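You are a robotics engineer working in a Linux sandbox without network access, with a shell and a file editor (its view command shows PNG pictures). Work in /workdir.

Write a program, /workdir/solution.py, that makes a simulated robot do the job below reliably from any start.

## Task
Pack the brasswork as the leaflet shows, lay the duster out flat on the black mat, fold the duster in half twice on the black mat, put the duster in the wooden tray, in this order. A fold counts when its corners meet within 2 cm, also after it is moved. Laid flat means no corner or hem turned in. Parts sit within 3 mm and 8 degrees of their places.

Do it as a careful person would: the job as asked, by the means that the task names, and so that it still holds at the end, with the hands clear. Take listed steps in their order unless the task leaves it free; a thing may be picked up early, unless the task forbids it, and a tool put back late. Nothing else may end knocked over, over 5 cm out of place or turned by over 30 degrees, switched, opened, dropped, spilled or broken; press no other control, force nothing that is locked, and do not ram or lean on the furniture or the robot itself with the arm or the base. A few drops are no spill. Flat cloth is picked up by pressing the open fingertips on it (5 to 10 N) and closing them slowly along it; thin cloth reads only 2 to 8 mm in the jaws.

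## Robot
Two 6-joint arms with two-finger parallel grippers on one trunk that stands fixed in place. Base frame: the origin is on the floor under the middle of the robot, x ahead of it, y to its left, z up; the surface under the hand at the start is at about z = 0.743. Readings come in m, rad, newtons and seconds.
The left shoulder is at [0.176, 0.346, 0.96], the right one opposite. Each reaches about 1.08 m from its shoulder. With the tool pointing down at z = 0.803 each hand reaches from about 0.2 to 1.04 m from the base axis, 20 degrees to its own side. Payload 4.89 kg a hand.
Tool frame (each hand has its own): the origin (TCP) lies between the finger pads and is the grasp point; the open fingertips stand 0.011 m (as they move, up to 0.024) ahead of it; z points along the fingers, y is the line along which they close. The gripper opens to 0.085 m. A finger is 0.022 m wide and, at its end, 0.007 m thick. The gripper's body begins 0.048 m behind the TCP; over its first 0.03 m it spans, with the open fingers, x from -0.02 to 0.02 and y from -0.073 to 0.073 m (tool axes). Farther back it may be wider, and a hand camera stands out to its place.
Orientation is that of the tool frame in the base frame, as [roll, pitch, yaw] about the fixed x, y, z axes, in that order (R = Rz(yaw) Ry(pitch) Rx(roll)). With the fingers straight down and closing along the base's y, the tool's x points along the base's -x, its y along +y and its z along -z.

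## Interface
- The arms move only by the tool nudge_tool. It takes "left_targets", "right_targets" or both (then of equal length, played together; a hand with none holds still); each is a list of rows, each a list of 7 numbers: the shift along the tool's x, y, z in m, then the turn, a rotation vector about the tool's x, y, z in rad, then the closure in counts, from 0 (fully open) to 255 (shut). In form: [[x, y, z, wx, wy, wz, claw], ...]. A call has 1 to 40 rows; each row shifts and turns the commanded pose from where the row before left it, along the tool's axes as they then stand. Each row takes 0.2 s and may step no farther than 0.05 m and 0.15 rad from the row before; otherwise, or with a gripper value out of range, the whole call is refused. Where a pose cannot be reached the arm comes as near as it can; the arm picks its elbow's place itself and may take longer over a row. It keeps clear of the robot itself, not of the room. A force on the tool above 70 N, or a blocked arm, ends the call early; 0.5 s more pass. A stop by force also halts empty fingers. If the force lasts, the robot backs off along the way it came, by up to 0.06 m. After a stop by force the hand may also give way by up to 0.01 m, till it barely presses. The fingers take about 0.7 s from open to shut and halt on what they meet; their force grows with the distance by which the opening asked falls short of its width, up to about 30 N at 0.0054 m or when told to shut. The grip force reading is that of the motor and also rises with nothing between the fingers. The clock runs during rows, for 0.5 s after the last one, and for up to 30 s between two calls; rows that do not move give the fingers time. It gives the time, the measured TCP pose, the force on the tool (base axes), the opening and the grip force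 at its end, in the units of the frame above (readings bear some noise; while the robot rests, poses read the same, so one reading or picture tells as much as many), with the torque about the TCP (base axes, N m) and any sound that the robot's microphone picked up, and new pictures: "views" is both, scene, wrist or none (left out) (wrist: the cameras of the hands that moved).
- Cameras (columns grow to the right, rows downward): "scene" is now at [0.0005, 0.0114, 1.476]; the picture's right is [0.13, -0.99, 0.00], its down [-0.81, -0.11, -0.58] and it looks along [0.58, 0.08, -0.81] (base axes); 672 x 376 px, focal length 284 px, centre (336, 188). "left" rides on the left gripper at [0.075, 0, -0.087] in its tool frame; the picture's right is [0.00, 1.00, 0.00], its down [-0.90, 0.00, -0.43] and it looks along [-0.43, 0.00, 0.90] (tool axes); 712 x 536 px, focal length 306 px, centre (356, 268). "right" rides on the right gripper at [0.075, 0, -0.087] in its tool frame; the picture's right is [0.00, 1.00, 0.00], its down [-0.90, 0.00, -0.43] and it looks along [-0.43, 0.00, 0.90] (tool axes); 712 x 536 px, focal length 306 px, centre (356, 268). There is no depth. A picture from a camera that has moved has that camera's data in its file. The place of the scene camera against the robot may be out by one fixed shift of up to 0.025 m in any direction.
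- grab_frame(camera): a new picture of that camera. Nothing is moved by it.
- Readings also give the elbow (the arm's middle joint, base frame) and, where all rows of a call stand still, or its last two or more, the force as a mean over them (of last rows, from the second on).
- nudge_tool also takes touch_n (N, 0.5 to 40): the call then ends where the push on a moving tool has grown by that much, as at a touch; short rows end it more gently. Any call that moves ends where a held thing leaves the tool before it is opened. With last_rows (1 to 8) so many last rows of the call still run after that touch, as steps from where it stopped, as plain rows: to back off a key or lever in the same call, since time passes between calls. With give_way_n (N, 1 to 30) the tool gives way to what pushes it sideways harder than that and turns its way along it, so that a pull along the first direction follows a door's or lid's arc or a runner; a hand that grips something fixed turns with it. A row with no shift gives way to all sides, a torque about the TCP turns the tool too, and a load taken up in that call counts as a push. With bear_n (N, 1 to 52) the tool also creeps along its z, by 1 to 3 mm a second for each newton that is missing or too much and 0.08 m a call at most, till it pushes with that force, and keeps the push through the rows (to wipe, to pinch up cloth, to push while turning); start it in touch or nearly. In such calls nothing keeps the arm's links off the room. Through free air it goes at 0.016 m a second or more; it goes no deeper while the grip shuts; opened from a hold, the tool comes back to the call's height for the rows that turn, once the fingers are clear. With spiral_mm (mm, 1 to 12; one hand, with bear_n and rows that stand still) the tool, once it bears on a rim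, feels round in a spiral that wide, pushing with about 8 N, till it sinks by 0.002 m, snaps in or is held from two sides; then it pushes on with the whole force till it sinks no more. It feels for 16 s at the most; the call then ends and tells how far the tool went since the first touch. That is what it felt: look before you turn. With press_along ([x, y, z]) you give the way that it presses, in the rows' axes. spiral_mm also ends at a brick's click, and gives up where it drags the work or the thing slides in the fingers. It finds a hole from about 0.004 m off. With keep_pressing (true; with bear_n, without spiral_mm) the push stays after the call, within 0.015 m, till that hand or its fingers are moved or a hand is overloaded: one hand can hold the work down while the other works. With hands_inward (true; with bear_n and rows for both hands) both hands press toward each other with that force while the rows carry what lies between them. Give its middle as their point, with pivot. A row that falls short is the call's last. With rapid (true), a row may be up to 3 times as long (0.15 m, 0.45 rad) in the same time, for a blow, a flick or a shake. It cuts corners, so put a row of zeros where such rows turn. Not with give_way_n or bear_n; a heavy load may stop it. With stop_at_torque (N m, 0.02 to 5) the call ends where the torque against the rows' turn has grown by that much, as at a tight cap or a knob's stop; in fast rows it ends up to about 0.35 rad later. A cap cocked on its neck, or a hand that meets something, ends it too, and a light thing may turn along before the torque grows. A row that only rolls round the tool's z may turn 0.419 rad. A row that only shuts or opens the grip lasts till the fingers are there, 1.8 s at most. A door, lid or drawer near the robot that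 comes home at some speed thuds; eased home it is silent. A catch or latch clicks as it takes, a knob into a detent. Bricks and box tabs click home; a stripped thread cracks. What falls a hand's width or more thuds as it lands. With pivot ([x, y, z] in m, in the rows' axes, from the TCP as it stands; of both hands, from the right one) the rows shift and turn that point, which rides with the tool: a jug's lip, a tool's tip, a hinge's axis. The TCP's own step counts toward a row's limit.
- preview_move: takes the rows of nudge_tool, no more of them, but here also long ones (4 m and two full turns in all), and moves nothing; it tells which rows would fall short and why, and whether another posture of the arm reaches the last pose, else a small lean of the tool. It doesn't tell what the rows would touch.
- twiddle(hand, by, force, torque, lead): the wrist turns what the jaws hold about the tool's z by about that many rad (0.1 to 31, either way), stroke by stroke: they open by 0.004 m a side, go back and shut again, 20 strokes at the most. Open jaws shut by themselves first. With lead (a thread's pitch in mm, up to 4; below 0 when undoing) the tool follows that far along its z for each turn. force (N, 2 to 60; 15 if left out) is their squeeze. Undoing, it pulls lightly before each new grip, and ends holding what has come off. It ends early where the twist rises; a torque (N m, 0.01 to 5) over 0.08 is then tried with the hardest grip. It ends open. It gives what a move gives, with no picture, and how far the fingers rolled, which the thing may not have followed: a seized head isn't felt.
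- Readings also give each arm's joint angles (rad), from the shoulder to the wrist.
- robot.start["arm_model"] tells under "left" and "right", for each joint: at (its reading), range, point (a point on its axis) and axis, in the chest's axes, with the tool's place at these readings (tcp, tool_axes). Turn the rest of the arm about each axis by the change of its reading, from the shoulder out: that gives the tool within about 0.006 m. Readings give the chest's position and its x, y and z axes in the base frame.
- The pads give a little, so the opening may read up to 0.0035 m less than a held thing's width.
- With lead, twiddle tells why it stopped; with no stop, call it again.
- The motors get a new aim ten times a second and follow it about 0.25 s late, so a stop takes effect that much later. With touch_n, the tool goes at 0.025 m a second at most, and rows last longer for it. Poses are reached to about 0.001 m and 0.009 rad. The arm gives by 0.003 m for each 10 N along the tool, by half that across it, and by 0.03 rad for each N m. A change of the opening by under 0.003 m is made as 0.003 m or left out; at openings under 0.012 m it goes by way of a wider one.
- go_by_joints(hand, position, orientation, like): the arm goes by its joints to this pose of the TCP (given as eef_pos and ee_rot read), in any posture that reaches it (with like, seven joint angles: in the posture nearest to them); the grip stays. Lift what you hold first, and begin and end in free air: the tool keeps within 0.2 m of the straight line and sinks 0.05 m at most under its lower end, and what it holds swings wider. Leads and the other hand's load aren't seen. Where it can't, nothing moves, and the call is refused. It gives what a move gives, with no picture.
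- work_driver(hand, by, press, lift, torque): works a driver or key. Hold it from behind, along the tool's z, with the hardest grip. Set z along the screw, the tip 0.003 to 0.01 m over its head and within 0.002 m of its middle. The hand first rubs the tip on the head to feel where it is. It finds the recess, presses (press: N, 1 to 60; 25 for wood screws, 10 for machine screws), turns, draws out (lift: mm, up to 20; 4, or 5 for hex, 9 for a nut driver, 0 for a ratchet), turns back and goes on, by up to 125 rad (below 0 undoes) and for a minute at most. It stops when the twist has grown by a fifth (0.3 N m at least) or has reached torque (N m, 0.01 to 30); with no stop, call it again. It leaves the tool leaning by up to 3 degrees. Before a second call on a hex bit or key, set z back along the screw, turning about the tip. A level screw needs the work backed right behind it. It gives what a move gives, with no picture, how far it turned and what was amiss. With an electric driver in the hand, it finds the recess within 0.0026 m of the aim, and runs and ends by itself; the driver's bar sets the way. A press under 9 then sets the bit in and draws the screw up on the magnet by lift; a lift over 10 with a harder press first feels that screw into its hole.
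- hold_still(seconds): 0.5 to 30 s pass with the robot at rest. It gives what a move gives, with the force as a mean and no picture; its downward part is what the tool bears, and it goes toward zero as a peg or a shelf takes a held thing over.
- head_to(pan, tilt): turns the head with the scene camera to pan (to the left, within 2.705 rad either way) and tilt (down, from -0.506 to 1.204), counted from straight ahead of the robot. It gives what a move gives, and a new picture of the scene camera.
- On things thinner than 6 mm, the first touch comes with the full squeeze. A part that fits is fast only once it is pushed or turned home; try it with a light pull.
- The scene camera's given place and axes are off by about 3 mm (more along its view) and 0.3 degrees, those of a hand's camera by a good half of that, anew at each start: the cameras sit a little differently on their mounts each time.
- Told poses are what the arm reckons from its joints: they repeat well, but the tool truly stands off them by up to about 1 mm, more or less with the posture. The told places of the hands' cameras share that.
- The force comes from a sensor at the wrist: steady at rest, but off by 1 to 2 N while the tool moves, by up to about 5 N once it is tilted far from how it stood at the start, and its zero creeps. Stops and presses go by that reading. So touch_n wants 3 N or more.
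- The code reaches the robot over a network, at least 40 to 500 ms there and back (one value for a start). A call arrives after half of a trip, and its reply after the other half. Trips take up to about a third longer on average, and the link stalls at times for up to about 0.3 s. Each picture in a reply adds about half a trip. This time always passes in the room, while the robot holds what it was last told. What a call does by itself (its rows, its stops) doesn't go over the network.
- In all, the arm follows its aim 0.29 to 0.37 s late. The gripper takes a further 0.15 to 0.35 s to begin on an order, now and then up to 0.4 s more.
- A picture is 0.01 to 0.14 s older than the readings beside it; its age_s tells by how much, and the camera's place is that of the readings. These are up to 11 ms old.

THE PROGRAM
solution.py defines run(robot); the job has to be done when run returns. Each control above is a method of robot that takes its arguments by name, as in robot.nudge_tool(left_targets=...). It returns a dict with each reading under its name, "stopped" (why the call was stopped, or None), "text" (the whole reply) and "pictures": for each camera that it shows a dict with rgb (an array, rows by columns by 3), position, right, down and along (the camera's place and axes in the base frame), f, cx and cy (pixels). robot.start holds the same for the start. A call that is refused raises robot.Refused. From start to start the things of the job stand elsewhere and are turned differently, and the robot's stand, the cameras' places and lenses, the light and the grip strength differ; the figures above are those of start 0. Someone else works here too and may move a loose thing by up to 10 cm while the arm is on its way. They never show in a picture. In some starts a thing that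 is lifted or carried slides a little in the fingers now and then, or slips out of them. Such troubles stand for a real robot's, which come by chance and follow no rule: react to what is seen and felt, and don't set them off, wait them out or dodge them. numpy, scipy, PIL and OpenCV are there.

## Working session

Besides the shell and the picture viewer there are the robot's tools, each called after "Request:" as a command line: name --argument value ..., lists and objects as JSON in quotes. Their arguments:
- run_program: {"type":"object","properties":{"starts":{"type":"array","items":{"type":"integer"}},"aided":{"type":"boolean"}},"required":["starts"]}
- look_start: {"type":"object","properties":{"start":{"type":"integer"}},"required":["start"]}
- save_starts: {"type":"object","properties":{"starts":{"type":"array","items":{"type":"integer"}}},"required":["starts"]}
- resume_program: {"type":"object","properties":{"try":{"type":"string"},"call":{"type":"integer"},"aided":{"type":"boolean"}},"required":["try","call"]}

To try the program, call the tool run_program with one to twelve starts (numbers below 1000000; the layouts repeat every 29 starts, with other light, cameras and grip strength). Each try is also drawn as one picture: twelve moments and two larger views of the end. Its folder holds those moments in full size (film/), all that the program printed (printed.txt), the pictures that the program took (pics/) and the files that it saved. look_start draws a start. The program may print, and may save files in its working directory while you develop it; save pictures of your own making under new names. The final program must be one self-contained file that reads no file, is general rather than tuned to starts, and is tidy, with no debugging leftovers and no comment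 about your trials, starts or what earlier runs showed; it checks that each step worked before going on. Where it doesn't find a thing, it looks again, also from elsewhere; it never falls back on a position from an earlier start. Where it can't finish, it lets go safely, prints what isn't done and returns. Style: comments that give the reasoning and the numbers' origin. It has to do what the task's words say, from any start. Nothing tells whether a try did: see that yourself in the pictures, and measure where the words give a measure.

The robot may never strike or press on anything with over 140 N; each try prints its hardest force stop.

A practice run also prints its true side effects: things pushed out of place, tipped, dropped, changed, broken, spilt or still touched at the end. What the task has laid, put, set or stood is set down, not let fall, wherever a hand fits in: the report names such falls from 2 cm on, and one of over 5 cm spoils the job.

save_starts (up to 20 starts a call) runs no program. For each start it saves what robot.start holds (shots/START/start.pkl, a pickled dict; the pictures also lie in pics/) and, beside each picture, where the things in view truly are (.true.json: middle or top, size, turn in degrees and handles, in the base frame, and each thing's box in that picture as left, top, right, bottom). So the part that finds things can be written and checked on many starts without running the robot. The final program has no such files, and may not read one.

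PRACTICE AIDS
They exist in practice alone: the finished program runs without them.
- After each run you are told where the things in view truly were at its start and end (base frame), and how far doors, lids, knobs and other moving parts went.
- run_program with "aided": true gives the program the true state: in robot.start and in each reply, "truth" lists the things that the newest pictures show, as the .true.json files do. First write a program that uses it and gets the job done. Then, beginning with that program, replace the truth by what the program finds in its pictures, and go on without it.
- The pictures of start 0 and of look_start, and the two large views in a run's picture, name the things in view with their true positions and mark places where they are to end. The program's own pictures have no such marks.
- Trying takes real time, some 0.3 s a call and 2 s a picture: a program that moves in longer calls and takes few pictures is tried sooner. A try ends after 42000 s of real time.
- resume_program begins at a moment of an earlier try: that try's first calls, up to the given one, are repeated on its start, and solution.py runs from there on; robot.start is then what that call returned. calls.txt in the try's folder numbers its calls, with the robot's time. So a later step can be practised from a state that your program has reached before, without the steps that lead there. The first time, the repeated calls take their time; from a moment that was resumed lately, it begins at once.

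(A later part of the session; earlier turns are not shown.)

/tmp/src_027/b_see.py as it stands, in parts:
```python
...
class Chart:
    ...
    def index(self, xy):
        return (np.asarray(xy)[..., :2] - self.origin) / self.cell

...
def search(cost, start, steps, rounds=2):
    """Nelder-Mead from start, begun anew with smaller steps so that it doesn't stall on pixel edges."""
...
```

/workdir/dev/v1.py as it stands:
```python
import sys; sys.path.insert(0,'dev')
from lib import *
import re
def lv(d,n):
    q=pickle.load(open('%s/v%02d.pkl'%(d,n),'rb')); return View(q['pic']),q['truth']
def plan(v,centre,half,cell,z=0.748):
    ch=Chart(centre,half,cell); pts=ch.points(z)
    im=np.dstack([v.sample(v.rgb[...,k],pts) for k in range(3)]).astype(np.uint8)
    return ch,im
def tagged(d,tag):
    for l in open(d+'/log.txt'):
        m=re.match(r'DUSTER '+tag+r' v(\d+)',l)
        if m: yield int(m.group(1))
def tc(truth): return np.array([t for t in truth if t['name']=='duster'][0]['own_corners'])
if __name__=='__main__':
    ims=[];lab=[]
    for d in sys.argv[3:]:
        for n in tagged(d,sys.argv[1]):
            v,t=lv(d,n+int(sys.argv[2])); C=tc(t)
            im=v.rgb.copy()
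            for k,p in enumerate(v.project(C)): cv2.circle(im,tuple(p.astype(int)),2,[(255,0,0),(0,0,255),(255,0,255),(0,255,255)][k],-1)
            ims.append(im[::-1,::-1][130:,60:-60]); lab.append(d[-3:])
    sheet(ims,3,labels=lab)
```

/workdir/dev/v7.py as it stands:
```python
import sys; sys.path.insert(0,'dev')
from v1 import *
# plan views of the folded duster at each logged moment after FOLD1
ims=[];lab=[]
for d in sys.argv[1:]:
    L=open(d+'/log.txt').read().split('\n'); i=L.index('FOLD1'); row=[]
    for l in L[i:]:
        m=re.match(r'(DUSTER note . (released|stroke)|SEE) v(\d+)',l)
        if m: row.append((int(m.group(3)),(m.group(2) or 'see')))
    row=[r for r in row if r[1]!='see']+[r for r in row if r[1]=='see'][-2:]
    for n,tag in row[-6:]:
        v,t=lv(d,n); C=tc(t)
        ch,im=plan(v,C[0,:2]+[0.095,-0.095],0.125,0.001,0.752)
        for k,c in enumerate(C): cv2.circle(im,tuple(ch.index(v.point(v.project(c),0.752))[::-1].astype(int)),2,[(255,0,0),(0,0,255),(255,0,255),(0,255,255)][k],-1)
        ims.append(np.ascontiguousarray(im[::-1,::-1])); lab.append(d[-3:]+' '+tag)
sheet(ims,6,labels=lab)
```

```bash
cd /workdir && cat > dev/stw3.py <<'EOF'
import sys,re,numpy as np
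g=lambda l:np.array([eval(x) for x in re.findall(r'\[[-\d,]+\]',l)])
f=lambda v:'('+','.join('%d'%x for x in v)+')'
for D in sys.argv[1:]:
    try: L=open(D+'/log.txt').read().split('\n')
    except: continue
    S=[k for k,l in enumerate(L) if l.startswith('STOW')]
    if not S: continue
    k=S[0]; T=[j for j in range(k) if L[j].startswith('TAKE')][-1]
    pre=[l for l in L[:T] if l.startswith('DUSTER') and ' note ' not in l]; post=[l for l in L[k:] if l.startswith('DUSTER')]
    if not pre or not post: continue
    B,C=g(pre[-1]),g(post[0])
    if np.linalg.norm(B[:,None]-B[None],axis=2).max()>45: continue
    gaps=[re.search(r'gap ([\d.]+)',l).group(1) for l in L[:T] if 'gap' in l][-1]
    span=[re.search(r'gap ([\d.]+)',l).group(1) for l in L[:T] if 'bear_n' in l]
    span=max(span[-4:])
    print(D[5:].replace('_start','/').ljust(8),L[0][7:].ljust(12),L[k][5:10],'span',span,'held',gaps,''.join(f((B[k]-B[0])[:2]) for k in (1,2,3)).ljust(26),'d',''.join(f((C[k]-C[0]-B[k]+B[0])[:2]) for k in (1,2,3)).ljust(28),'1-2',f((C[1]-C[2]-B[1]+B[2])[:2]))
EOF
python dev/stw3.py runs/02[0-8]_start* runs/019*
```

```text
020/1    1 {'along': (0.045, 0.045)} True  span 0.0655 held 0.0037 (13,-11)(16,5)(6,-4)       d (-3,-6)(-3,-8)(0,-6)         1-2 (0,2)
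020/15   15 {'along': (0.06, 0.06), 'tab': (0.031, 0.038, 0.045)} True  span 0.0555 held 0.0052 (8,-13)(19,-3)(-1,-11)     d (-4,-14)(0,-9)(0,-1)         1-2 (-4,-5)
020/16   16 {'along': (0.07, 0.06), 'lean': -0.3, 'carry': 0.11} True  span 0.0653 held 0.0044 (22,7)(14,12)(4,-4)        d (7,-8)(5,0)(1,-3)            1-2 (2,-8)
020/2    2 {'along': (0.06, 0.06)} True  span 0.0657 held 0.0048 (14,-2)(24,8)(7,-5)        d (6,-18)(5,-11)(-2,-3)        1-2 (1,-7)
020/20   20 {'along': (0.08, 0.075), 'tab': (0.031, 0.038, 0.045)} True  span 0.0556 held 0.0049 (13,-4)(5,11)(1,-4)        d (1,-24)(2,-22)(0,-7)         1-2 (-1,-2)
020/24   24 {'along': (0.045, 0.045), 'tab': (0.031, 0.038, 0.045)} True  span 0.0555 held 0.0105 (14,-36)(15,5)(10,-12)     d (-5,0)(1,-11)(-5,-5)         1-2 (-6,11)
020/6    6 {'along': (0.045, 0.045), 'iron': 0, 'carry': 0.06} True  span 0.0659 held 0.0047 (6,-1)(13,5)(9,-7)         d (6,-15)(1,-8)(-1,-6)         1-2 (5,-7)
021/58   0 V 0        True  span 0.0655 held 0.0068 (4,-6)(-3,2)(10,1)         d (-2,-3)(-1,1)(-1,0)          1-2 (-1,-4)
021/59   1 V 1        True  span 0.0656 held 0.0068 (6,4)(-5,4)(11,2)          d (0,-19)(3,-7)(0,-6)          1-2 (-3,-12)
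021/61   3 V 3        True  span 0.0560 held 0.0035 (-9,-18)(-6,-6)(10,-1)     d (2,-5)(3,-1)(1,3)            1-2 (-1,-4)
021/62   4 V 0        True  span 0.0655 held 0.0073 (23,5)(-1,7)(6,3)          d (3,-9)(4,0)(7,-3)            1-2 (-1,-9)
021/63   5 V 1        True  span 0.0656 held 0.0064 (-4,3)(-8,14)(13,2)        d (-4,-2)(0,3)(-3,-9)          1-2 (-4,-5)
021/65   7 V 3        True  span 0.0562 held 0.0108 (-3,-7)(-9,-8)(10,3)       d (-12,-19)(-1,0)(0,-1)        1-2 (-11,-19)
021/66   8 V 0        True  span 0.0657 held 0.0072 (14,10)(1,9)(1,-2)         d (2,-11)(3,2)(1,2)            1-2 (-1,-13)
021/68   10 V 2       True  span 0.0561 held 0.0128 (16,11)(0,12)(10,7)        d (7,-19)(3,-10)(1,-5)         1-2 (4,-9)
021/69   11 V 3       True  span 0.0552 held 0.0060 (15,16)(1,18)(-2,2)        d (1,-15)(2,-4)(3,-3)          1-2 (-1,-11)
023/71   13 V 1       True  span 0.0652 held 0.0036 (5,-6)(10,13)(1,-10)       d (-6,-25)(-1,-18)(-2,-15)     1-2 (-5,-7)
023/72   14 V 2       True  span 0.0664 held 0.0076 (9,2)(5,8)(4,-5)           d (-3,-36)(-1,-25)(0,-10)      1-2 (-2,-11)
023/73   15 V 0       True  span 0.0651 held 0.0062 (-8,2)(-9,5)(5,-4)         d (7,-12)(10,-2)(2,2)          1-2 (-3,-10)
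023/74   16 V 1       True  span 0.0660 held 0.0065 (2,1)(6,15)(4,-1)          d (3,-9)(1,-5)(2,1)            1-2 (2,-4)
023/75   17 V 2       True  span 0.0656 held 0.0088 (3,-7)(9,11)(1,-12)        d (0,-23)(-5,-14)(1,-4)        1-2 (5,-9)
023/76   18 V 0       True  span 0.0651 held 0.0076 (3,5)(7,25)(4,-5)          d (-3,-33)(-5,-31)(-6,-32)     1-2 (2,-2)
023/77   19 V 1       True  span 0.0655 held 0.0086 (1,-4)(5,14)(-4,-17)       d (-12,-37)(-11,-28)(0,-1)     1-2 (-1,-9)
023/80   22 V 1       True  span 0.0656 held 0.0071 (2,0)(6,16)(6,2)           d (3,-21)(2,-17)(-1,-14)       1-2 (1,-4)
023/81   23 V 2       True  span 0.0661 held 0.0059 (-5,-4)(-5,15)(1,-12)      d (-8,-13)(-3,-3)(-4,-4)       1-2 (-5,-10)
024/110  23 V 3 S 2   False span 0.0604 held 0.0040 (4,-11)(4,1)(6,-5)         d (-7,-2)(5,-3)(28,-9)         1-2 (-12,1)
024/111  24 V 0 S 0   False span 0.0604 held 0.0027 (-4,-11)(0,3)(4,-8)        d (23,8)(-3,-5)(-5,-1)         1-2 (26,13)
024/113  26 V 2 S 2   False span 0.0551 held 0.0031 (6,-5)(6,16)(4,-5)         d (-8,-3)(1,-3)(-2,0)          1-2 (-9,0)
024/78   20 V 0 S 2   False span 0.0608 held 0.0036 (7,-12)(6,2)(3,-4)         d (-10,-4)(-5,-3)(3,-1)        1-2 (-5,-1)
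024/87   0 V 0 S 0    False span 0.0608 held 0.0067 (11,-13)(0,-2)(-2,-17)     d (-5,1)(8,15)(-5,-2)          1-2 (-13,-14)
024/88   1 V 1 S 1    True  span 0.0607 held 0.0053 (4,-23)(0,1)(0,-7)         d (-53,-21)(-39,-15)(-18,-5)   1-2 (-14,-6)
024/90   3 V 3 S 0    True  span 0.0603 held 0.0075 (14,6)(3,3)(9,-3)          d (-14,5)(-5,4)(-7,-4)         1-2 (-9,1)
024/93   6 V 2 S 0    False span 0.0552 held 0.0077 (14,-15)(9,8)(0,-8)        d (-12,-3)(-5,-7)(-4,0)        1-2 (-7,4)
024/94   7 V 3 S 1    True  span 0.0609 held 0.0040 (-2,-2)(-13,-2)(-14,-8)    d (-59,-4)(-31,-3)(-1,-23)     1-2 (-28,-1)
024/96   9 V 1 S 0    False span 0.0604 held 0.0072 (12,-3)(1,7)(0,-9)         d (-10,-12)(-1,-4)(0,3)        1-2 (-9,-8)
025/120  4 V 0 S 1    True  span 0.0656 held 0.0120 (10,4)(0,17)(2,-13)        d (-13,-9)(-2,-3)(8,-1)        1-2 (-11,-6)
025/121  5 V 1 S 1    True  span 0.0655 held 0.0077 (8,-3)(4,0)(0,-7)          d (-2,0)(-3,7)(-1,12)          1-2 (1,-7)
025/124  8 V 2 S 1    True  span 0.0647 held 0.0104 (12,-17)(5,1)(2,-5)        d (63,3)(161,104)(180,119)     1-2 (-98,-101)
025/126  10 V 0 S 2   True  span 0.0508 held 0.0112 (7,-4)(3,8)(6,-5)          d (-122,-27)(12,104)(7,119)    1-2 (-134,-131)
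025/127  11 V 1 S 2   True  span 0.0496 held 0.0128 (-4,0)(-3,3)(1,-6)         d (-59,12)(-54,23)(-44,30)     1-2 (-5,-11)
025/128  12 V 2 S 2   True  span 0.0504 held 0.0043 (11,-16)(3,3)(2,-3)        d (2,-4)(12,-4)(17,-12)        1-2 (-10,0)
025/129  13 V 0 S 3   True  span 0.0656 held 0.0077 (7,-9)(7,4)(2,-4)          d (37,24)(24,25)(22,25)        1-2 (13,-1)
025/130  14 V 1 S 3   True  span 0.0660 held 0.0072 (6,-10)(3,-1)(10,-2)       d (-8,-31)(-2,-25)(13,-21)     1-2 (-6,-6)
025/137  21 V 2 S 3   True  span 0.0657 held 0.0087 (13,-22)(10,4)(7,-6)       d (-48,-11)(-33,-2)(-25,-6)    1-2 (-15,-9)
026/145  0 A 0 B 0    True  span 0.0764 held 0.0070 (19,2)(2,6)(9,-2)          d (-1,-10)(-2,-8)(-3,-8)       1-2 (1,-2)
026/148  3 A 1 B 0    True  span 0.0757 held 0.0073 (14,-1)(1,13)(7,1)         d (-9,-7)(-1,0)(-1,-1)         1-2 (-8,-7)
026/150  5 A 0 B 1    True  span 0.0763 held 0.0116 (14,9)(1,4)(7,1)           d (-12,-19)(-6,-7)(-2,-2)      1-2 (-6,-12)
026/154  9 A 1 B 1    True  span 0.0760 held 0.0104 (4,-18)(4,3)(8,-1)         d (0,-11)(0,-11)(0,-9)         1-2 (0,0)
026/156  11 A 0 B 0   True  span 0.0768 held 0.0056 (-1,8)(-7,11)(9,-2)        d (-1,-12)(3,-3)(3,-5)         1-2 (-4,-9)
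026/160  15 A 1 B 0   True  span 0.0763 held 0.0105 (21,12)(5,28)(5,0)         d (4,0)(10,3)(2,0)             1-2 (-6,-3)
026/164  19 A 0 B 1   True  span 0.0759 held 0.0081 (7,19)(-6,14)(7,-4)        d (-1,-10)(-1,-4)(-3,-7)       1-2 (0,-6)
026/165  20 A 1 B 1   True  span 0.0772 held 0.0075 (4,-4)(-1,14)(14,3)        d (-11,-12)(-9,-8)(-6,-5)      1-2 (-2,-4)
026/167  22 A 0 B 0   True  span 0.0760 held 0.0104 (13,32)(-1,29)(0,1)        d (9,-11)(12,5)(1,-7)          1-2 (-3,-16)
026/171  26 A 0 B 1   True  span 0.0762 held 0.0105 (16,8)(2,2)(5,2)           d (-1,-2)(-2,1)(-2,-1)         1-2 (1,-3)
026/173  28 A 1 B 1   True  span 0.0759 held 0.0126 (1,-12)(1,3)(6,-3)         d (-5,-14)(-1,-13)(1,-9)       1-2 (-4,-1)
027/175  1 A 0 B 0    True  span 0.0764 held 0.0061 (-2,11)(-3,14)(1,1)        d (1,-11)(2,-2)(0,0)           1-2 (-1,-9)
027/176  2 A 0 B 1    True  span 0.0771 held 0.0118 (-5,9)(3,16)(5,3)          d (-8,-17)(-5,-6)(-1,-3)       1-2 (-3,-11)
027/178  4 A 1 B 0    True  span 0.0764 held 0.0084 (-5,13)(-10,6)(1,-5)       d (4,-3)(1,0)(2,-1)            1-2 (3,-3)
027/180  6 A 0 B 0    True  span 0.0765 held 0.0054 (1,12)(-6,9)(1,-4)         d (-4,-13)(3,-1)(2,-3)         1-2 (-7,-12)
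027/181  7 A 0 B 1    True  span 0.0760 held 0.0112 (4,8)(8,21)(10,8)          d (1,-12)(2,-7)(1,-7)          1-2 (-1,-5)
027/182  8 A 1 B 1    True  span 0.0760 held 0.0072 (8,10)(-4,20)(6,7)         d (-1,-8)(1,-5)(-1,-6)         1-2 (-2,-3)
027/183  9 A 0 B 1    True  span 0.0756 held 0.0063 (2,7)(-3,9)(11,-1)         d (-5,-10)(-1,-2)(0,-4)        1-2 (-4,-8)
027/184  10 A 0 B 0   True  span 0.0762 held 0.0109 (0,10)(-14,3)(0,3)         d (-1,-15)(0,-12)(1,-10)       1-2 (-1,-3)
027/186  12 A 0 B 1   True  span 0.0760 held 0.0097 (-4,3)(-17,3)(-3,2)        d (-5,-13)(2,-3)(2,-1)         1-2 (-7,-10)
027/187  13 A 1 B 0   True  span 0.0760 held 0.0108 (3,6)(3,17)(10,0)          d (-4,-13)(-2,-7)(-1,-1)       1-2 (-2,-6)
027/197  23 A 0 B 0   True  span 0.0775 held 0.0109 (0,5)(-4,3)(7,-4)          d (-1,-3)(-1,-2)(1,2)          1-2 (0,-1)
027/198  24 A 1 B 1   True  span 0.0763 held 0.0067 (-1,12)(-5,3)(5,-3)        d (1,-11)(4,-6)(2,-7)          1-2 (-3,-5)
028/203  0 A 0        True  span 0.0765 held 0.0080 (1,17)(-2,13)(2,2)         d (7,-4)(4,-3)(2,-5)           1-2 (3,-1)
028/206  3 A 0        True  span 0.0760 held 0.0044 (-2,5)(-23,13)(-5,6)       d (-13,-25)(3,-11)(4,-15)      1-2 (-16,-14)
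028/208  5 A 1        True  span 0.0772 held 0.0112 (3,4)(2,5)(6,-5)           d (-3,-25)(-1,-13)(-4,-13)     1-2 (-2,-12)
028/214  11 A 1       True  span 0.0772 held 0.0073 (-4,4)(-17,5)(-6,-5)       d (3,-2)(6,7)(4,5)             1-2 (-3,-9)
028/217  14 A 0       False span 0.0761 held 0.0055 (-9,6)(-2,11)(12,3)        d (-7,2)(-5,5)(-4,6)           1-2 (-2,-3)
028/220  17 A 0       True  span 0.0752 held 0.0108 (-5,11)(-3,9)(3,0)         d (8,0)(3,5)(3,2)              1-2 (5,-5)
028/222  19 A 1       True  span 0.0768 held 0.0099 (-2,8)(1,13)(9,0)          d (1,-13)(2,-3)(0,-3)          1-2 (-1,-10)
028/229  26 A 1       True  span 0.0760 held 0.0094 (2,10)(1,13)(-6,-11)       d (-3,-13)(-1,0)(0,-5)         1-2 (-2,-13)
028/231  28 A 2       True  span 0.0776 held 0.0068 (15,35)(9,21)(9,12)        d (-5,1)(-1,6)(-5,-8)          1-2 (-4,-5)
019/0    0 {'iron': 0} True  span 0.0770 held 0.0104 (-2,-10)(7,-3)(12,-6)      d (0,-12)(-2,-4)(0,2)          1-2 (2,-8)
019/11   11 {'iron': 20, 'aside': 0.014} True  span 0.0755 held 0.0051 (0,11)(3,15)(19,3)         d (1,-12)(1,-3)(1,-4)          1-2 (0,-9)
019/15   15 {'way': (0.4, 0.9), 'far': 0.08, 'iron': 7, 'force': 10} True  span 0.0770 held 0.0052 (-3,-9)(-4,-3)(5,-8)       d (5,-15)(4,-6)(0,-5)          1-2 (1,-9)
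019/18   18 {'way': (0.7, 0.7), 'far': 0.07, 'iron': 7, 'aside': 0.014, 'force': 20} True  span 0.0772 held 0.0105 (8,-2)(5,14)(-7,-9)        d (5,-13)(-4,-7)(1,-8)         1-2 (9,-6)
019/19   19 {'iron': 7, 'tab': (0.033, 0.04, 0.065)} True  span 0.0760 held 0.0116 (8,-12)(1,2)(0,-10)        d (-6,-9)(-2,-4)(-3,-4)        1-2 (-4,-5)
019/20   20 {'way': (0.4, 0.9), 'far': 0.08, 'iron': 7, 'aside': 0.02, 'tab': (0.037, 0.052, 0.075)} True  span 0.0856 held 0.0067 (-2,-5)(14,2)(10,-1)       d (1,-15)(0,-9)(-2,-4)         1-2 (1,-6)
019/22   22 {'iron': 7, 'aside': 0.014, 'tab': (0.042, 0.052, 0.065)} True  span 0.0767 held 0.0045 (9,-27)(16,-3)(12,-6)      d (-2,-5)(-2,-4)(-1,-5)        1-2 (0,-1)
019/3    3 {'iron': 7} True  span 0.0764 held 0.0053 (5,-11)(11,-8)(11,-5)      d (-2,-11)(-1,1)(6,2)          1-2 (-1,-12)
019/5    5 {'way': (0.7, 0.7), 'far': 0.07, 'iron': 7, 'force': 20, 'tab': (0.033, 0.04, 0.05)} True  span 0.0609 held 0.0041 (16,-4)(12,2)(7,-5)        d (1,-9)(-1,-4)(-1,1)          1-2 (2,-5)
019/9    9 {'iron': 7, 'aside': 0.014} True  span 0.0768 held 0.0048 (3,-4)(19,19)(6,-10)       d (-3,-9)(-4,-7)(0,-7)         1-2 (1,-2)
```

```bash
cd /workdir && python dev/v7.py runs/028_start{203,220,206,208}; sed -n '/^IRON$/,/^IRONED/p' runs/028_start203/log.txt | head -24 | cut -c1-250;  sed -n '/^IRON$/,/^IRONED/p' runs/028_start206/log.txt | head -24 | cut -c1-250
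```

```text
IRON
  #121 preview_move  PREVIEW left hand would fall short: row 2 (row 2: the arm would meet the other arm; short by 0.008 m and 0.157 rad; another posture of the arm reaches the las
  #122 preview_move  PREVIEW every row is in reach
  #123 nudge_tool  L[18] [0.4205 0.1749 0.8395] F[-1.6, -1.7, -0.2] gap 0.0115 R[18] [0.4269 0.1254 0.8408] F[0.8, 0.6, 0.8] gap 0.0115 t=232.7
  #124 nudge_tool  R[3] [0.4257 0.1258 0.7836] F[0.8, 0.8, 1.9] gap 0.0115 t=234.2
  #125 nudge_tool  R[4] [0.427  0.1255 0.7765] F[1.0, 0.6, 1.4] gap 0.0115 t=235.8
  #126 nudge_tool {'bear_n': 15, 'press_along': [0.5563610229127838, 0.002985275591759984, 0.8309353165638599], 'keep_pressing': True} R[3] [0.4279 0.1261 0.7716] F[-0.9, -0.5, 12.9] gap 0.0115 t=237.3
  #127 nudge_tool  L[2] [0.4206 0.1747 0.7845] F[-1.9, -1.0, 0.6] gap 0.0115 t=238.6
  #128 nudge_tool  L[5] [0.4194 0.1745 0.7761] F[-2.1, -1.6, 0.0] gap 0.0120 t=240.5
  #129 nudge_tool {'bear_n': 3, 'press_along': [0.5621639293750904, 0.00033688599196374236, 0.8270257571668413]} L[3] [0.4193 0.1746 0.7741] F[-2.4, -1.4, 0.2] gap 0.0120 t=242.0
  #130 nudge_tool {'bear_n': 3, 'press_along': [0.5621639293750904, 0.00033688599196374236, 0.8270257571668413]} L[9] [0.4112 0.2346 0.7722] F[1.5, -27.2, 6.3] gap 0.0115 t=244.7
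  #131 nudge_tool  L[2] [0.4104 0.2404 0.812 ] F[-2.2, -1.6, -0.4] gap 0.0115 t=246.0
  #132 grab_frame {'camera': 'left'}
DUSTER note l stroke v07 [341,243,744] [347,264,757] [340,256,746] [343,244,745] top 0.778 open 0.26 MISS 03:2 12:15 01:25 23:12 max 25
  #133 nudge_tool  L[3] [0.4035 0.1676 0.7846] F[-1.8, -1.6, 0.6] gap 0.0115 t=248.1
  #134 nudge_tool  L[5] [0.403  0.1678 0.7757] F[-2.1, -1.4, 0.2] gap 0.0115 t=250.0
  #135 nudge_tool {'bear_n': 3, 'press_along': [0.5621639293750904, 0.004625244842093257, 0.8270128920516951]} L[3] [0.4029 0.168  0.7736] F[-2.1, -1.6, 0.0] gap 0.0120 t=251.5
  #136 nudge_tool {'bear_n': 3, 'press_along': [0.5621639293750904, 0.004625244842093257, 0.8270128920516951]} L[11] [0.3595 0.237  0.7723] F[2.8, -9.5, 6.4] gap 0.0128 t=254.6
  #137 nudge_tool  L[2] [0.3577 0.2381 0.8115] F[-1.8, -1.3, -0.2] gap 0.0115 t=255.9
  #138 grab_frame {'camera': 'left'}
DUSTER note l stroke v08 [341,243,744] [344,265,756] [339,256,745] [343,245,745] top 0.778 open 0.26 MISS 03:3 12:15 01:25 23:12 max 25
  #139 nudge_tool  L[3] [0.3589 0.2384 0.8399] F[-2.2, -1.7, -0.5] gap 0.0115 R[3] [0.4268 0.1262 0.8344] F[1.2, 1.0, 1.7] gap 0.0115 t=257.8
IRONED {'l': [-0.01, 0.57, 0.82], 'r': [0.25, -0.5, 0.83]}
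IRON
IRON
  #122 preview_move  PREVIEW every row is in reach
  #123 nudge_tool  L[19] [0.5224 0.0758 0.8409] F[1.2, 0.2, 0.4] gap 0.0116 R[19] [0.523  0.0278 0.8398] F[0.8, -1.0, -0.9] gap 0.0116 t=212.2
  #124 nudge_tool  R[3] [0.5216 0.0283 0.7845] F[0.9, -0.9, -0.7] gap 0.0116 t=213.5
  #125 nudge_tool  R[5] [0.5217 0.0284 0.776 ] F[0.3, -0.9, -0.7] gap 0.0116 t=215.2
  #126 nudge_tool {'bear_n': 15, 'press_along': [0.5638168555964683, -0.0029671656586315875, 0.8258945146162828], 'keep_pressing': True} R[3] [0.5215 0.0283 0.771 ] F[3.0, 2.2, 11.4] gap 0.0116 t=216.6
  #127 nudge_tool  L[2] [0.5217 0.075  0.7837] F[0.9, 0.6, 1.3] gap 0.0116 t=217.7
  #128 nudge_tool  L[4] [0.5218 0.0758 0.7765] F[1.4, 0.4, 0.6] gap 0.0116 t=219.2
  #129 nudge_tool {'bear_n': 3, 'press_along': [0.5621639293750903, -0.004625244842093257, 0.8270128920516951]} L[3] [0.5214 0.076  0.7744] F[0.6, 0.3, 0.9] gap 0.0116 t=220.6
  #130 nudge_tool {'bear_n': 3, 'press_along': [0.5621639293750903, -0.004625244842093257, 0.8270128920516951]} L[9] [0.513  0.1415 0.7729] F[1.8, -3.1, 4.7] gap 0.0116 t=223.1
  #131 nudge_tool  L[2] [0.5122 0.142  0.8118] F[0.9, 0.0, 0.3] gap 0.0116 t=224.2
  #132 grab_frame {'camera': 'left'}
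DUSTER note l stroke v07 [441,143,744] [444,137,754] [441,142,748] [446,142,746] top 0.777 open 0.26 MISS 03:5 12:8 01:12 23:5 max 12
  #133 nudge_tool  L[3] [0.5046 0.0679 0.7853] F[-0.3, 3.3, 1.9] gap 0.0116 t=225.7
  #134 nudge_tool  L[5] [0.5049 0.0686 0.7758] F[-0.9, 1.0, 0.9] gap 0.0116 t=227.4
  #135 nudge_tool {'bear_n': 3, 'press_along': [0.5679392899173369, -0.00295700063987403, 0.8230651366176355]} L[3] [0.5046 0.0688 0.774 ] F[0.6, 1.1, 1.0] gap 0.0116 t=228.9
  #136 nudge_tool {'bear_n': 3, 'press_along': [0.5679392899173369, -0.00295700063987403, 0.8230651366176355]} L[11] [0.4613 0.1379 0.7727] F[3.5, -4.6, 5.3] gap 0.0120 t=231.8
  #137 nudge_tool  L[2] [0.4604 0.1388 0.8117] F[1.0, 0.3, 0.5] gap 0.0116 t=233.1
  #138 grab_frame {'camera': 'left'}
DUSTER note l stroke v08 [441,143,744] [467,132,752] [442,144,747] [446,143,746] top 0.777 open 0.26 MISS 03:5 12:28 01:29 23:4 max 29
  #139 nudge_tool  L[3] [0.4607 0.1388 0.8374] F[0.7, -0.2, 0.4] gap 0.0116 R[3] [0.5221 0.0286 0.8263] F[0.8, -1.0, -1.6] gap 0.0116 t=234.4 STOP: stopped in row 3 (right hand): the held thing left the tool; the commanded pose is now the measured on
IRONED {'l': [0.05, 0.56, 0.83], 'r': [-0.48, -0.3, 0.83]}
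IRON
  #143 preview_move  PREVIEW every row is in reach
```

View /workdir/dev/m.png

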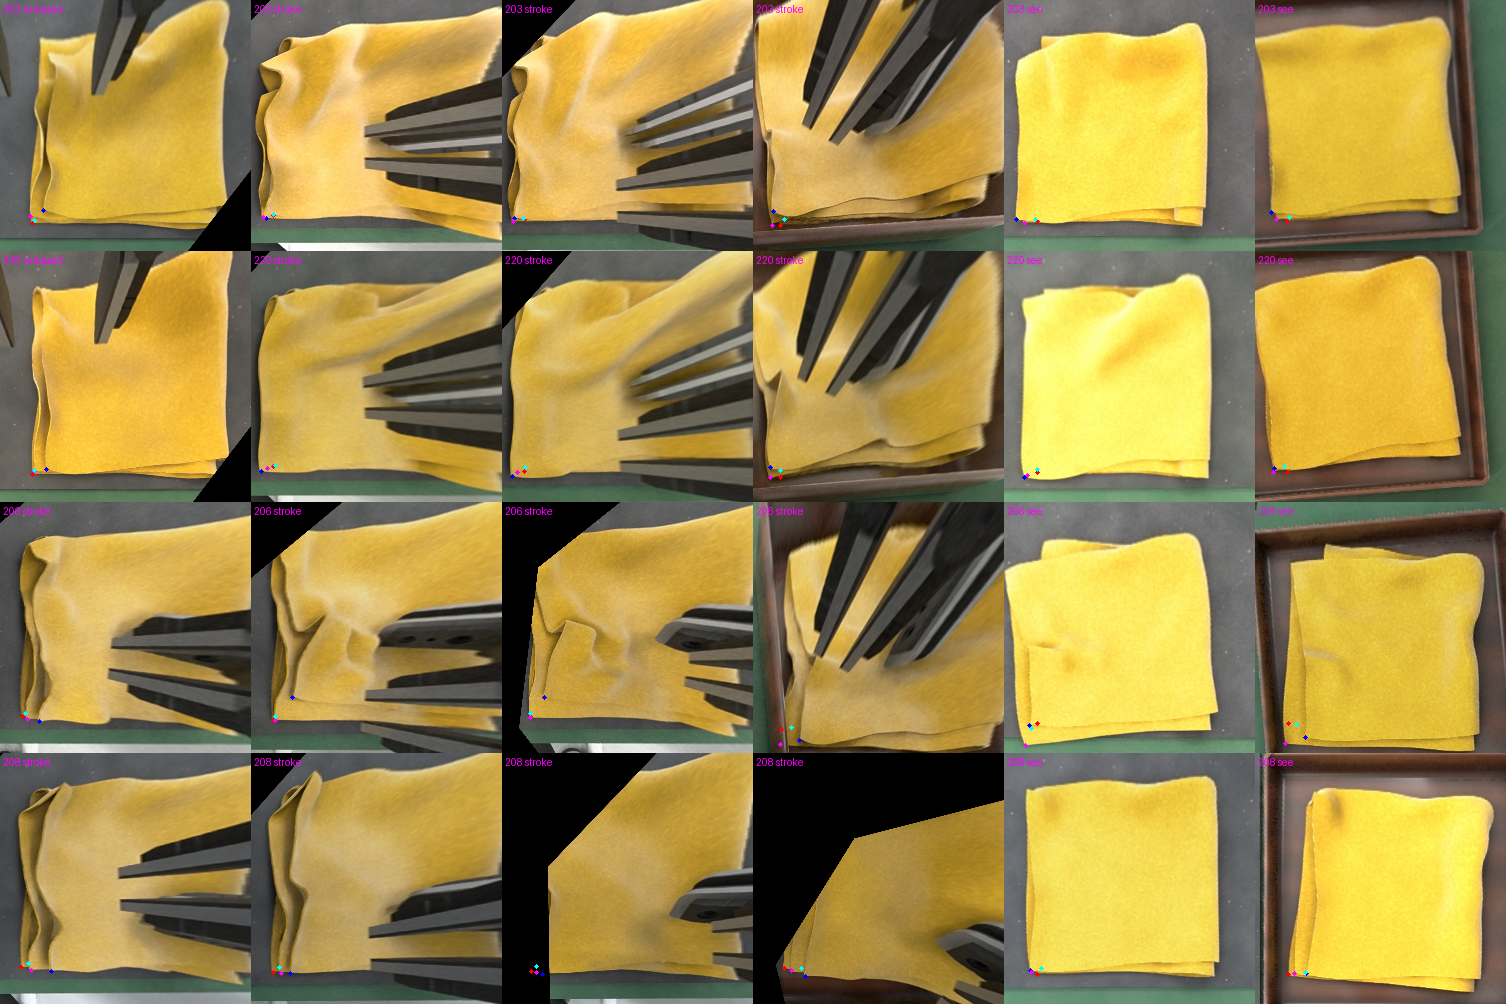

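```bash
cd /workdir && cat > dev/mc.py <<'EOF'
import sys,re,glob,numpy as np
np.set_printoptions(suppress=True,precision=1,linewidth=200)
g=lambda l:np.array([eval(x) for x in re.findall(r'\[[-\d,]+\]',l)]).astype(float)
REL=[];PRE=[];CR=[];CB=[];CZ=[]
for D in sorted(glob.glob('runs/02[678]_start*')+glob.glob('runs/019*')):
    L=open(D+'/log.txt').read().split('\n')
    if D[5:8] in('027','028') and not (D[5:8]=='027' and ' A 1' in L[0]) and D[-3:]!='229':
        i=L.index('FOLD1'); B=g([l for l in L[:i] if l.startswith('DUSTER')][-1]); C=g([l for l in L[i:] if 'released' in l][0])
        REL.append(C-C[0]); PRE.append([B[2]-B[1],B[3]-B[0]])
    S=[k for k,l in enumerate(L) if l.startswith('STOW')]
    if not S or 'False' in L[S[0]]: continue
    k=S[0]; T=[j for j in range(k) if L[j].startswith('TAKE')][-1]
    pre=[l for l in L[:T] if l.startswith('DUSTER') and ' note ' not in l]; post=[l for l in L[k:] if l.startswith('DUSTER')]
    B,C=g(pre[-1]),g(post[0])
    if np.linalg.norm(B[:,None]-B[None],axis=2).max()>40: continue
    CR.append((C-C[0])-(B-B[0])); CB.append(B-B[0]); CZ.append(C[:,2]-C[0,2])
REL,PRE,CR,CB,CZ=map(np.array,(REL,PRE,CR,CB,CZ))
Dof=lambda X:X[...,2,1]-X[...,1,1]+X[...,3,1]
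if __name__=='__main__':
    print(len(REL),len(CR)); print('pre',PRE.mean(0),PRE.std(0)); print('rel',REL.mean(0),REL.std(0)); print('creep',CR.mean(0),CR.std(0),CZ.mean(0))
    print('D rel',Dof(REL).mean(),Dof(REL).std(),'regress creep of D on D',np.polyfit(Dof(CB),Dof(CR),1), np.std(Dof(CR)))
    for nm,y in (('c1',CR[:,1,1]),('c2',CR[:,2,1]),('c3',CR[:,3,1]),('c2-c1',CR[:,2,1]-CR[:,1,1])):
        X=np.c_[Dof(CB),CB[:,2,1],CB[:,1,2],np.ones(len(y))]; b=np.linalg.lstsq(X,y,rcond=None)[0]; print(nm,np.round(b,2).tolist(),(y-X@b).std())
    for nm,y in (('c1x',CR[:,1,0]),('c2x',CR[:,2,0]),('c2-c1 x',CR[:,2,0]-CR[:,1,0])):
        X=np.c_[CB[:,1,0],CB[:,2,0],CB[:,3,0],np.ones(len(y))]; b=np.linalg.lstsq(X,y,rcond=None)[0]; print(nm,np.round(b,2).tolist(),(y-X@b).std())
    print('c2-c1 x: pre vs rel',np.c_[PRE[:,0,0],(REL[:,2]-REL[:,1])[:,0]].T); print('y',np.c_[PRE[:,0,1],(REL[:,2]-REL[:,1])[:,1]].T)
EOF
python dev/mc.py
```

```text
Traceback (most recent call last):
  File "/workdir/dev/mc.py", line 14, in <module>
    B,C=g(pre[-1]),g(post[0])
          ~~~^^^^
IndexError: list index out of range
```

```bash
cd /workdir && sed -i "s/    B,C=g(pre\[-1\]),g(post\[0\])/    if not pre or not post: continue\n    B,C=g(pre[-1]),g(post[0])/" dev/mc.py && python dev/mc.py
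```

```text
19 41
pre [[-4.9  6.1  1.3]
 [ 3.  -1.6  3.8]] [[3.5 1.9 0.5]
 [2.5 2.2 1.6]]
rel [[  0.    0.    0. ]
 [  6.4 -12.4  12.9]
 [  1.7  -1.8   6.2]
 [  5.1  -2.5   2. ]] [[0.  0.  0. ]
 [5.6 3.9 2.3]
 [2.7 3.7 2.5]
 [2.9 1.7 0. ]]
creep [[  0.    0.    0. ]
 [ -1.3 -10.4  -0.6]
 [  0.3  -3.8   0. ]
 [  0.1  -4.1  -0.1]] [[0.  0.  0. ]
 [5.  5.8 3.3]
 [3.8 4.9 2.5]
 [2.4 4.2 2.2]] [ 0.  10.5  4.   1.6]
D rel 8.105263157894736 3.2589106485079413 regress creep of D on D [-0.2  3.2] 5.864826744449935
c1 [-0.14, 0.15, 0.15, -12.98] 5.632200515928177
c2 [-0.28, 0.25, 0.1, -6.21] 4.258041053003858
c3 [-0.12, -0.06, 0.13, -4.64] 4.024582719943116
c2-c1 [-0.13, 0.1, -0.05, 6.77] 3.808324836208876
c1x [-0.11, 0.17, -0.24, 0.36] 4.7682628980039965
c2x [0.05, -0.13, -0.12, 0.75] 3.4960415146136716
c2-c1 x [0.16, -0.3, 0.12, 0.39] 3.4285229572511207
c2-c1 x: pre vs rel [[ -4.  -3.   0.  -2.  -7.  -3.  -6.  -3.  -8.  -6.  -6.  -7.  -7. -15.  -8.  -5.  -2.   0.  -1.]
 [ -1.  -1.   4.  -4.  -8.  -6.  -7.  -4.  -5.  -9.  -3. -10.  -6. -15.  -9.  -2.  -2.   0.  -1.]]
y [[ 2.  7.  5.  7.  8.  8.  8.  3.  7.  6.  3.  6.  5. 10.  6.  5.  8.  6.  6.]
 [12. 14. 20. 15.  8.  6. 10.  9. 13.  6. 10.  8. 10.  8. 11. 12. 14.  8.  7.]]
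```

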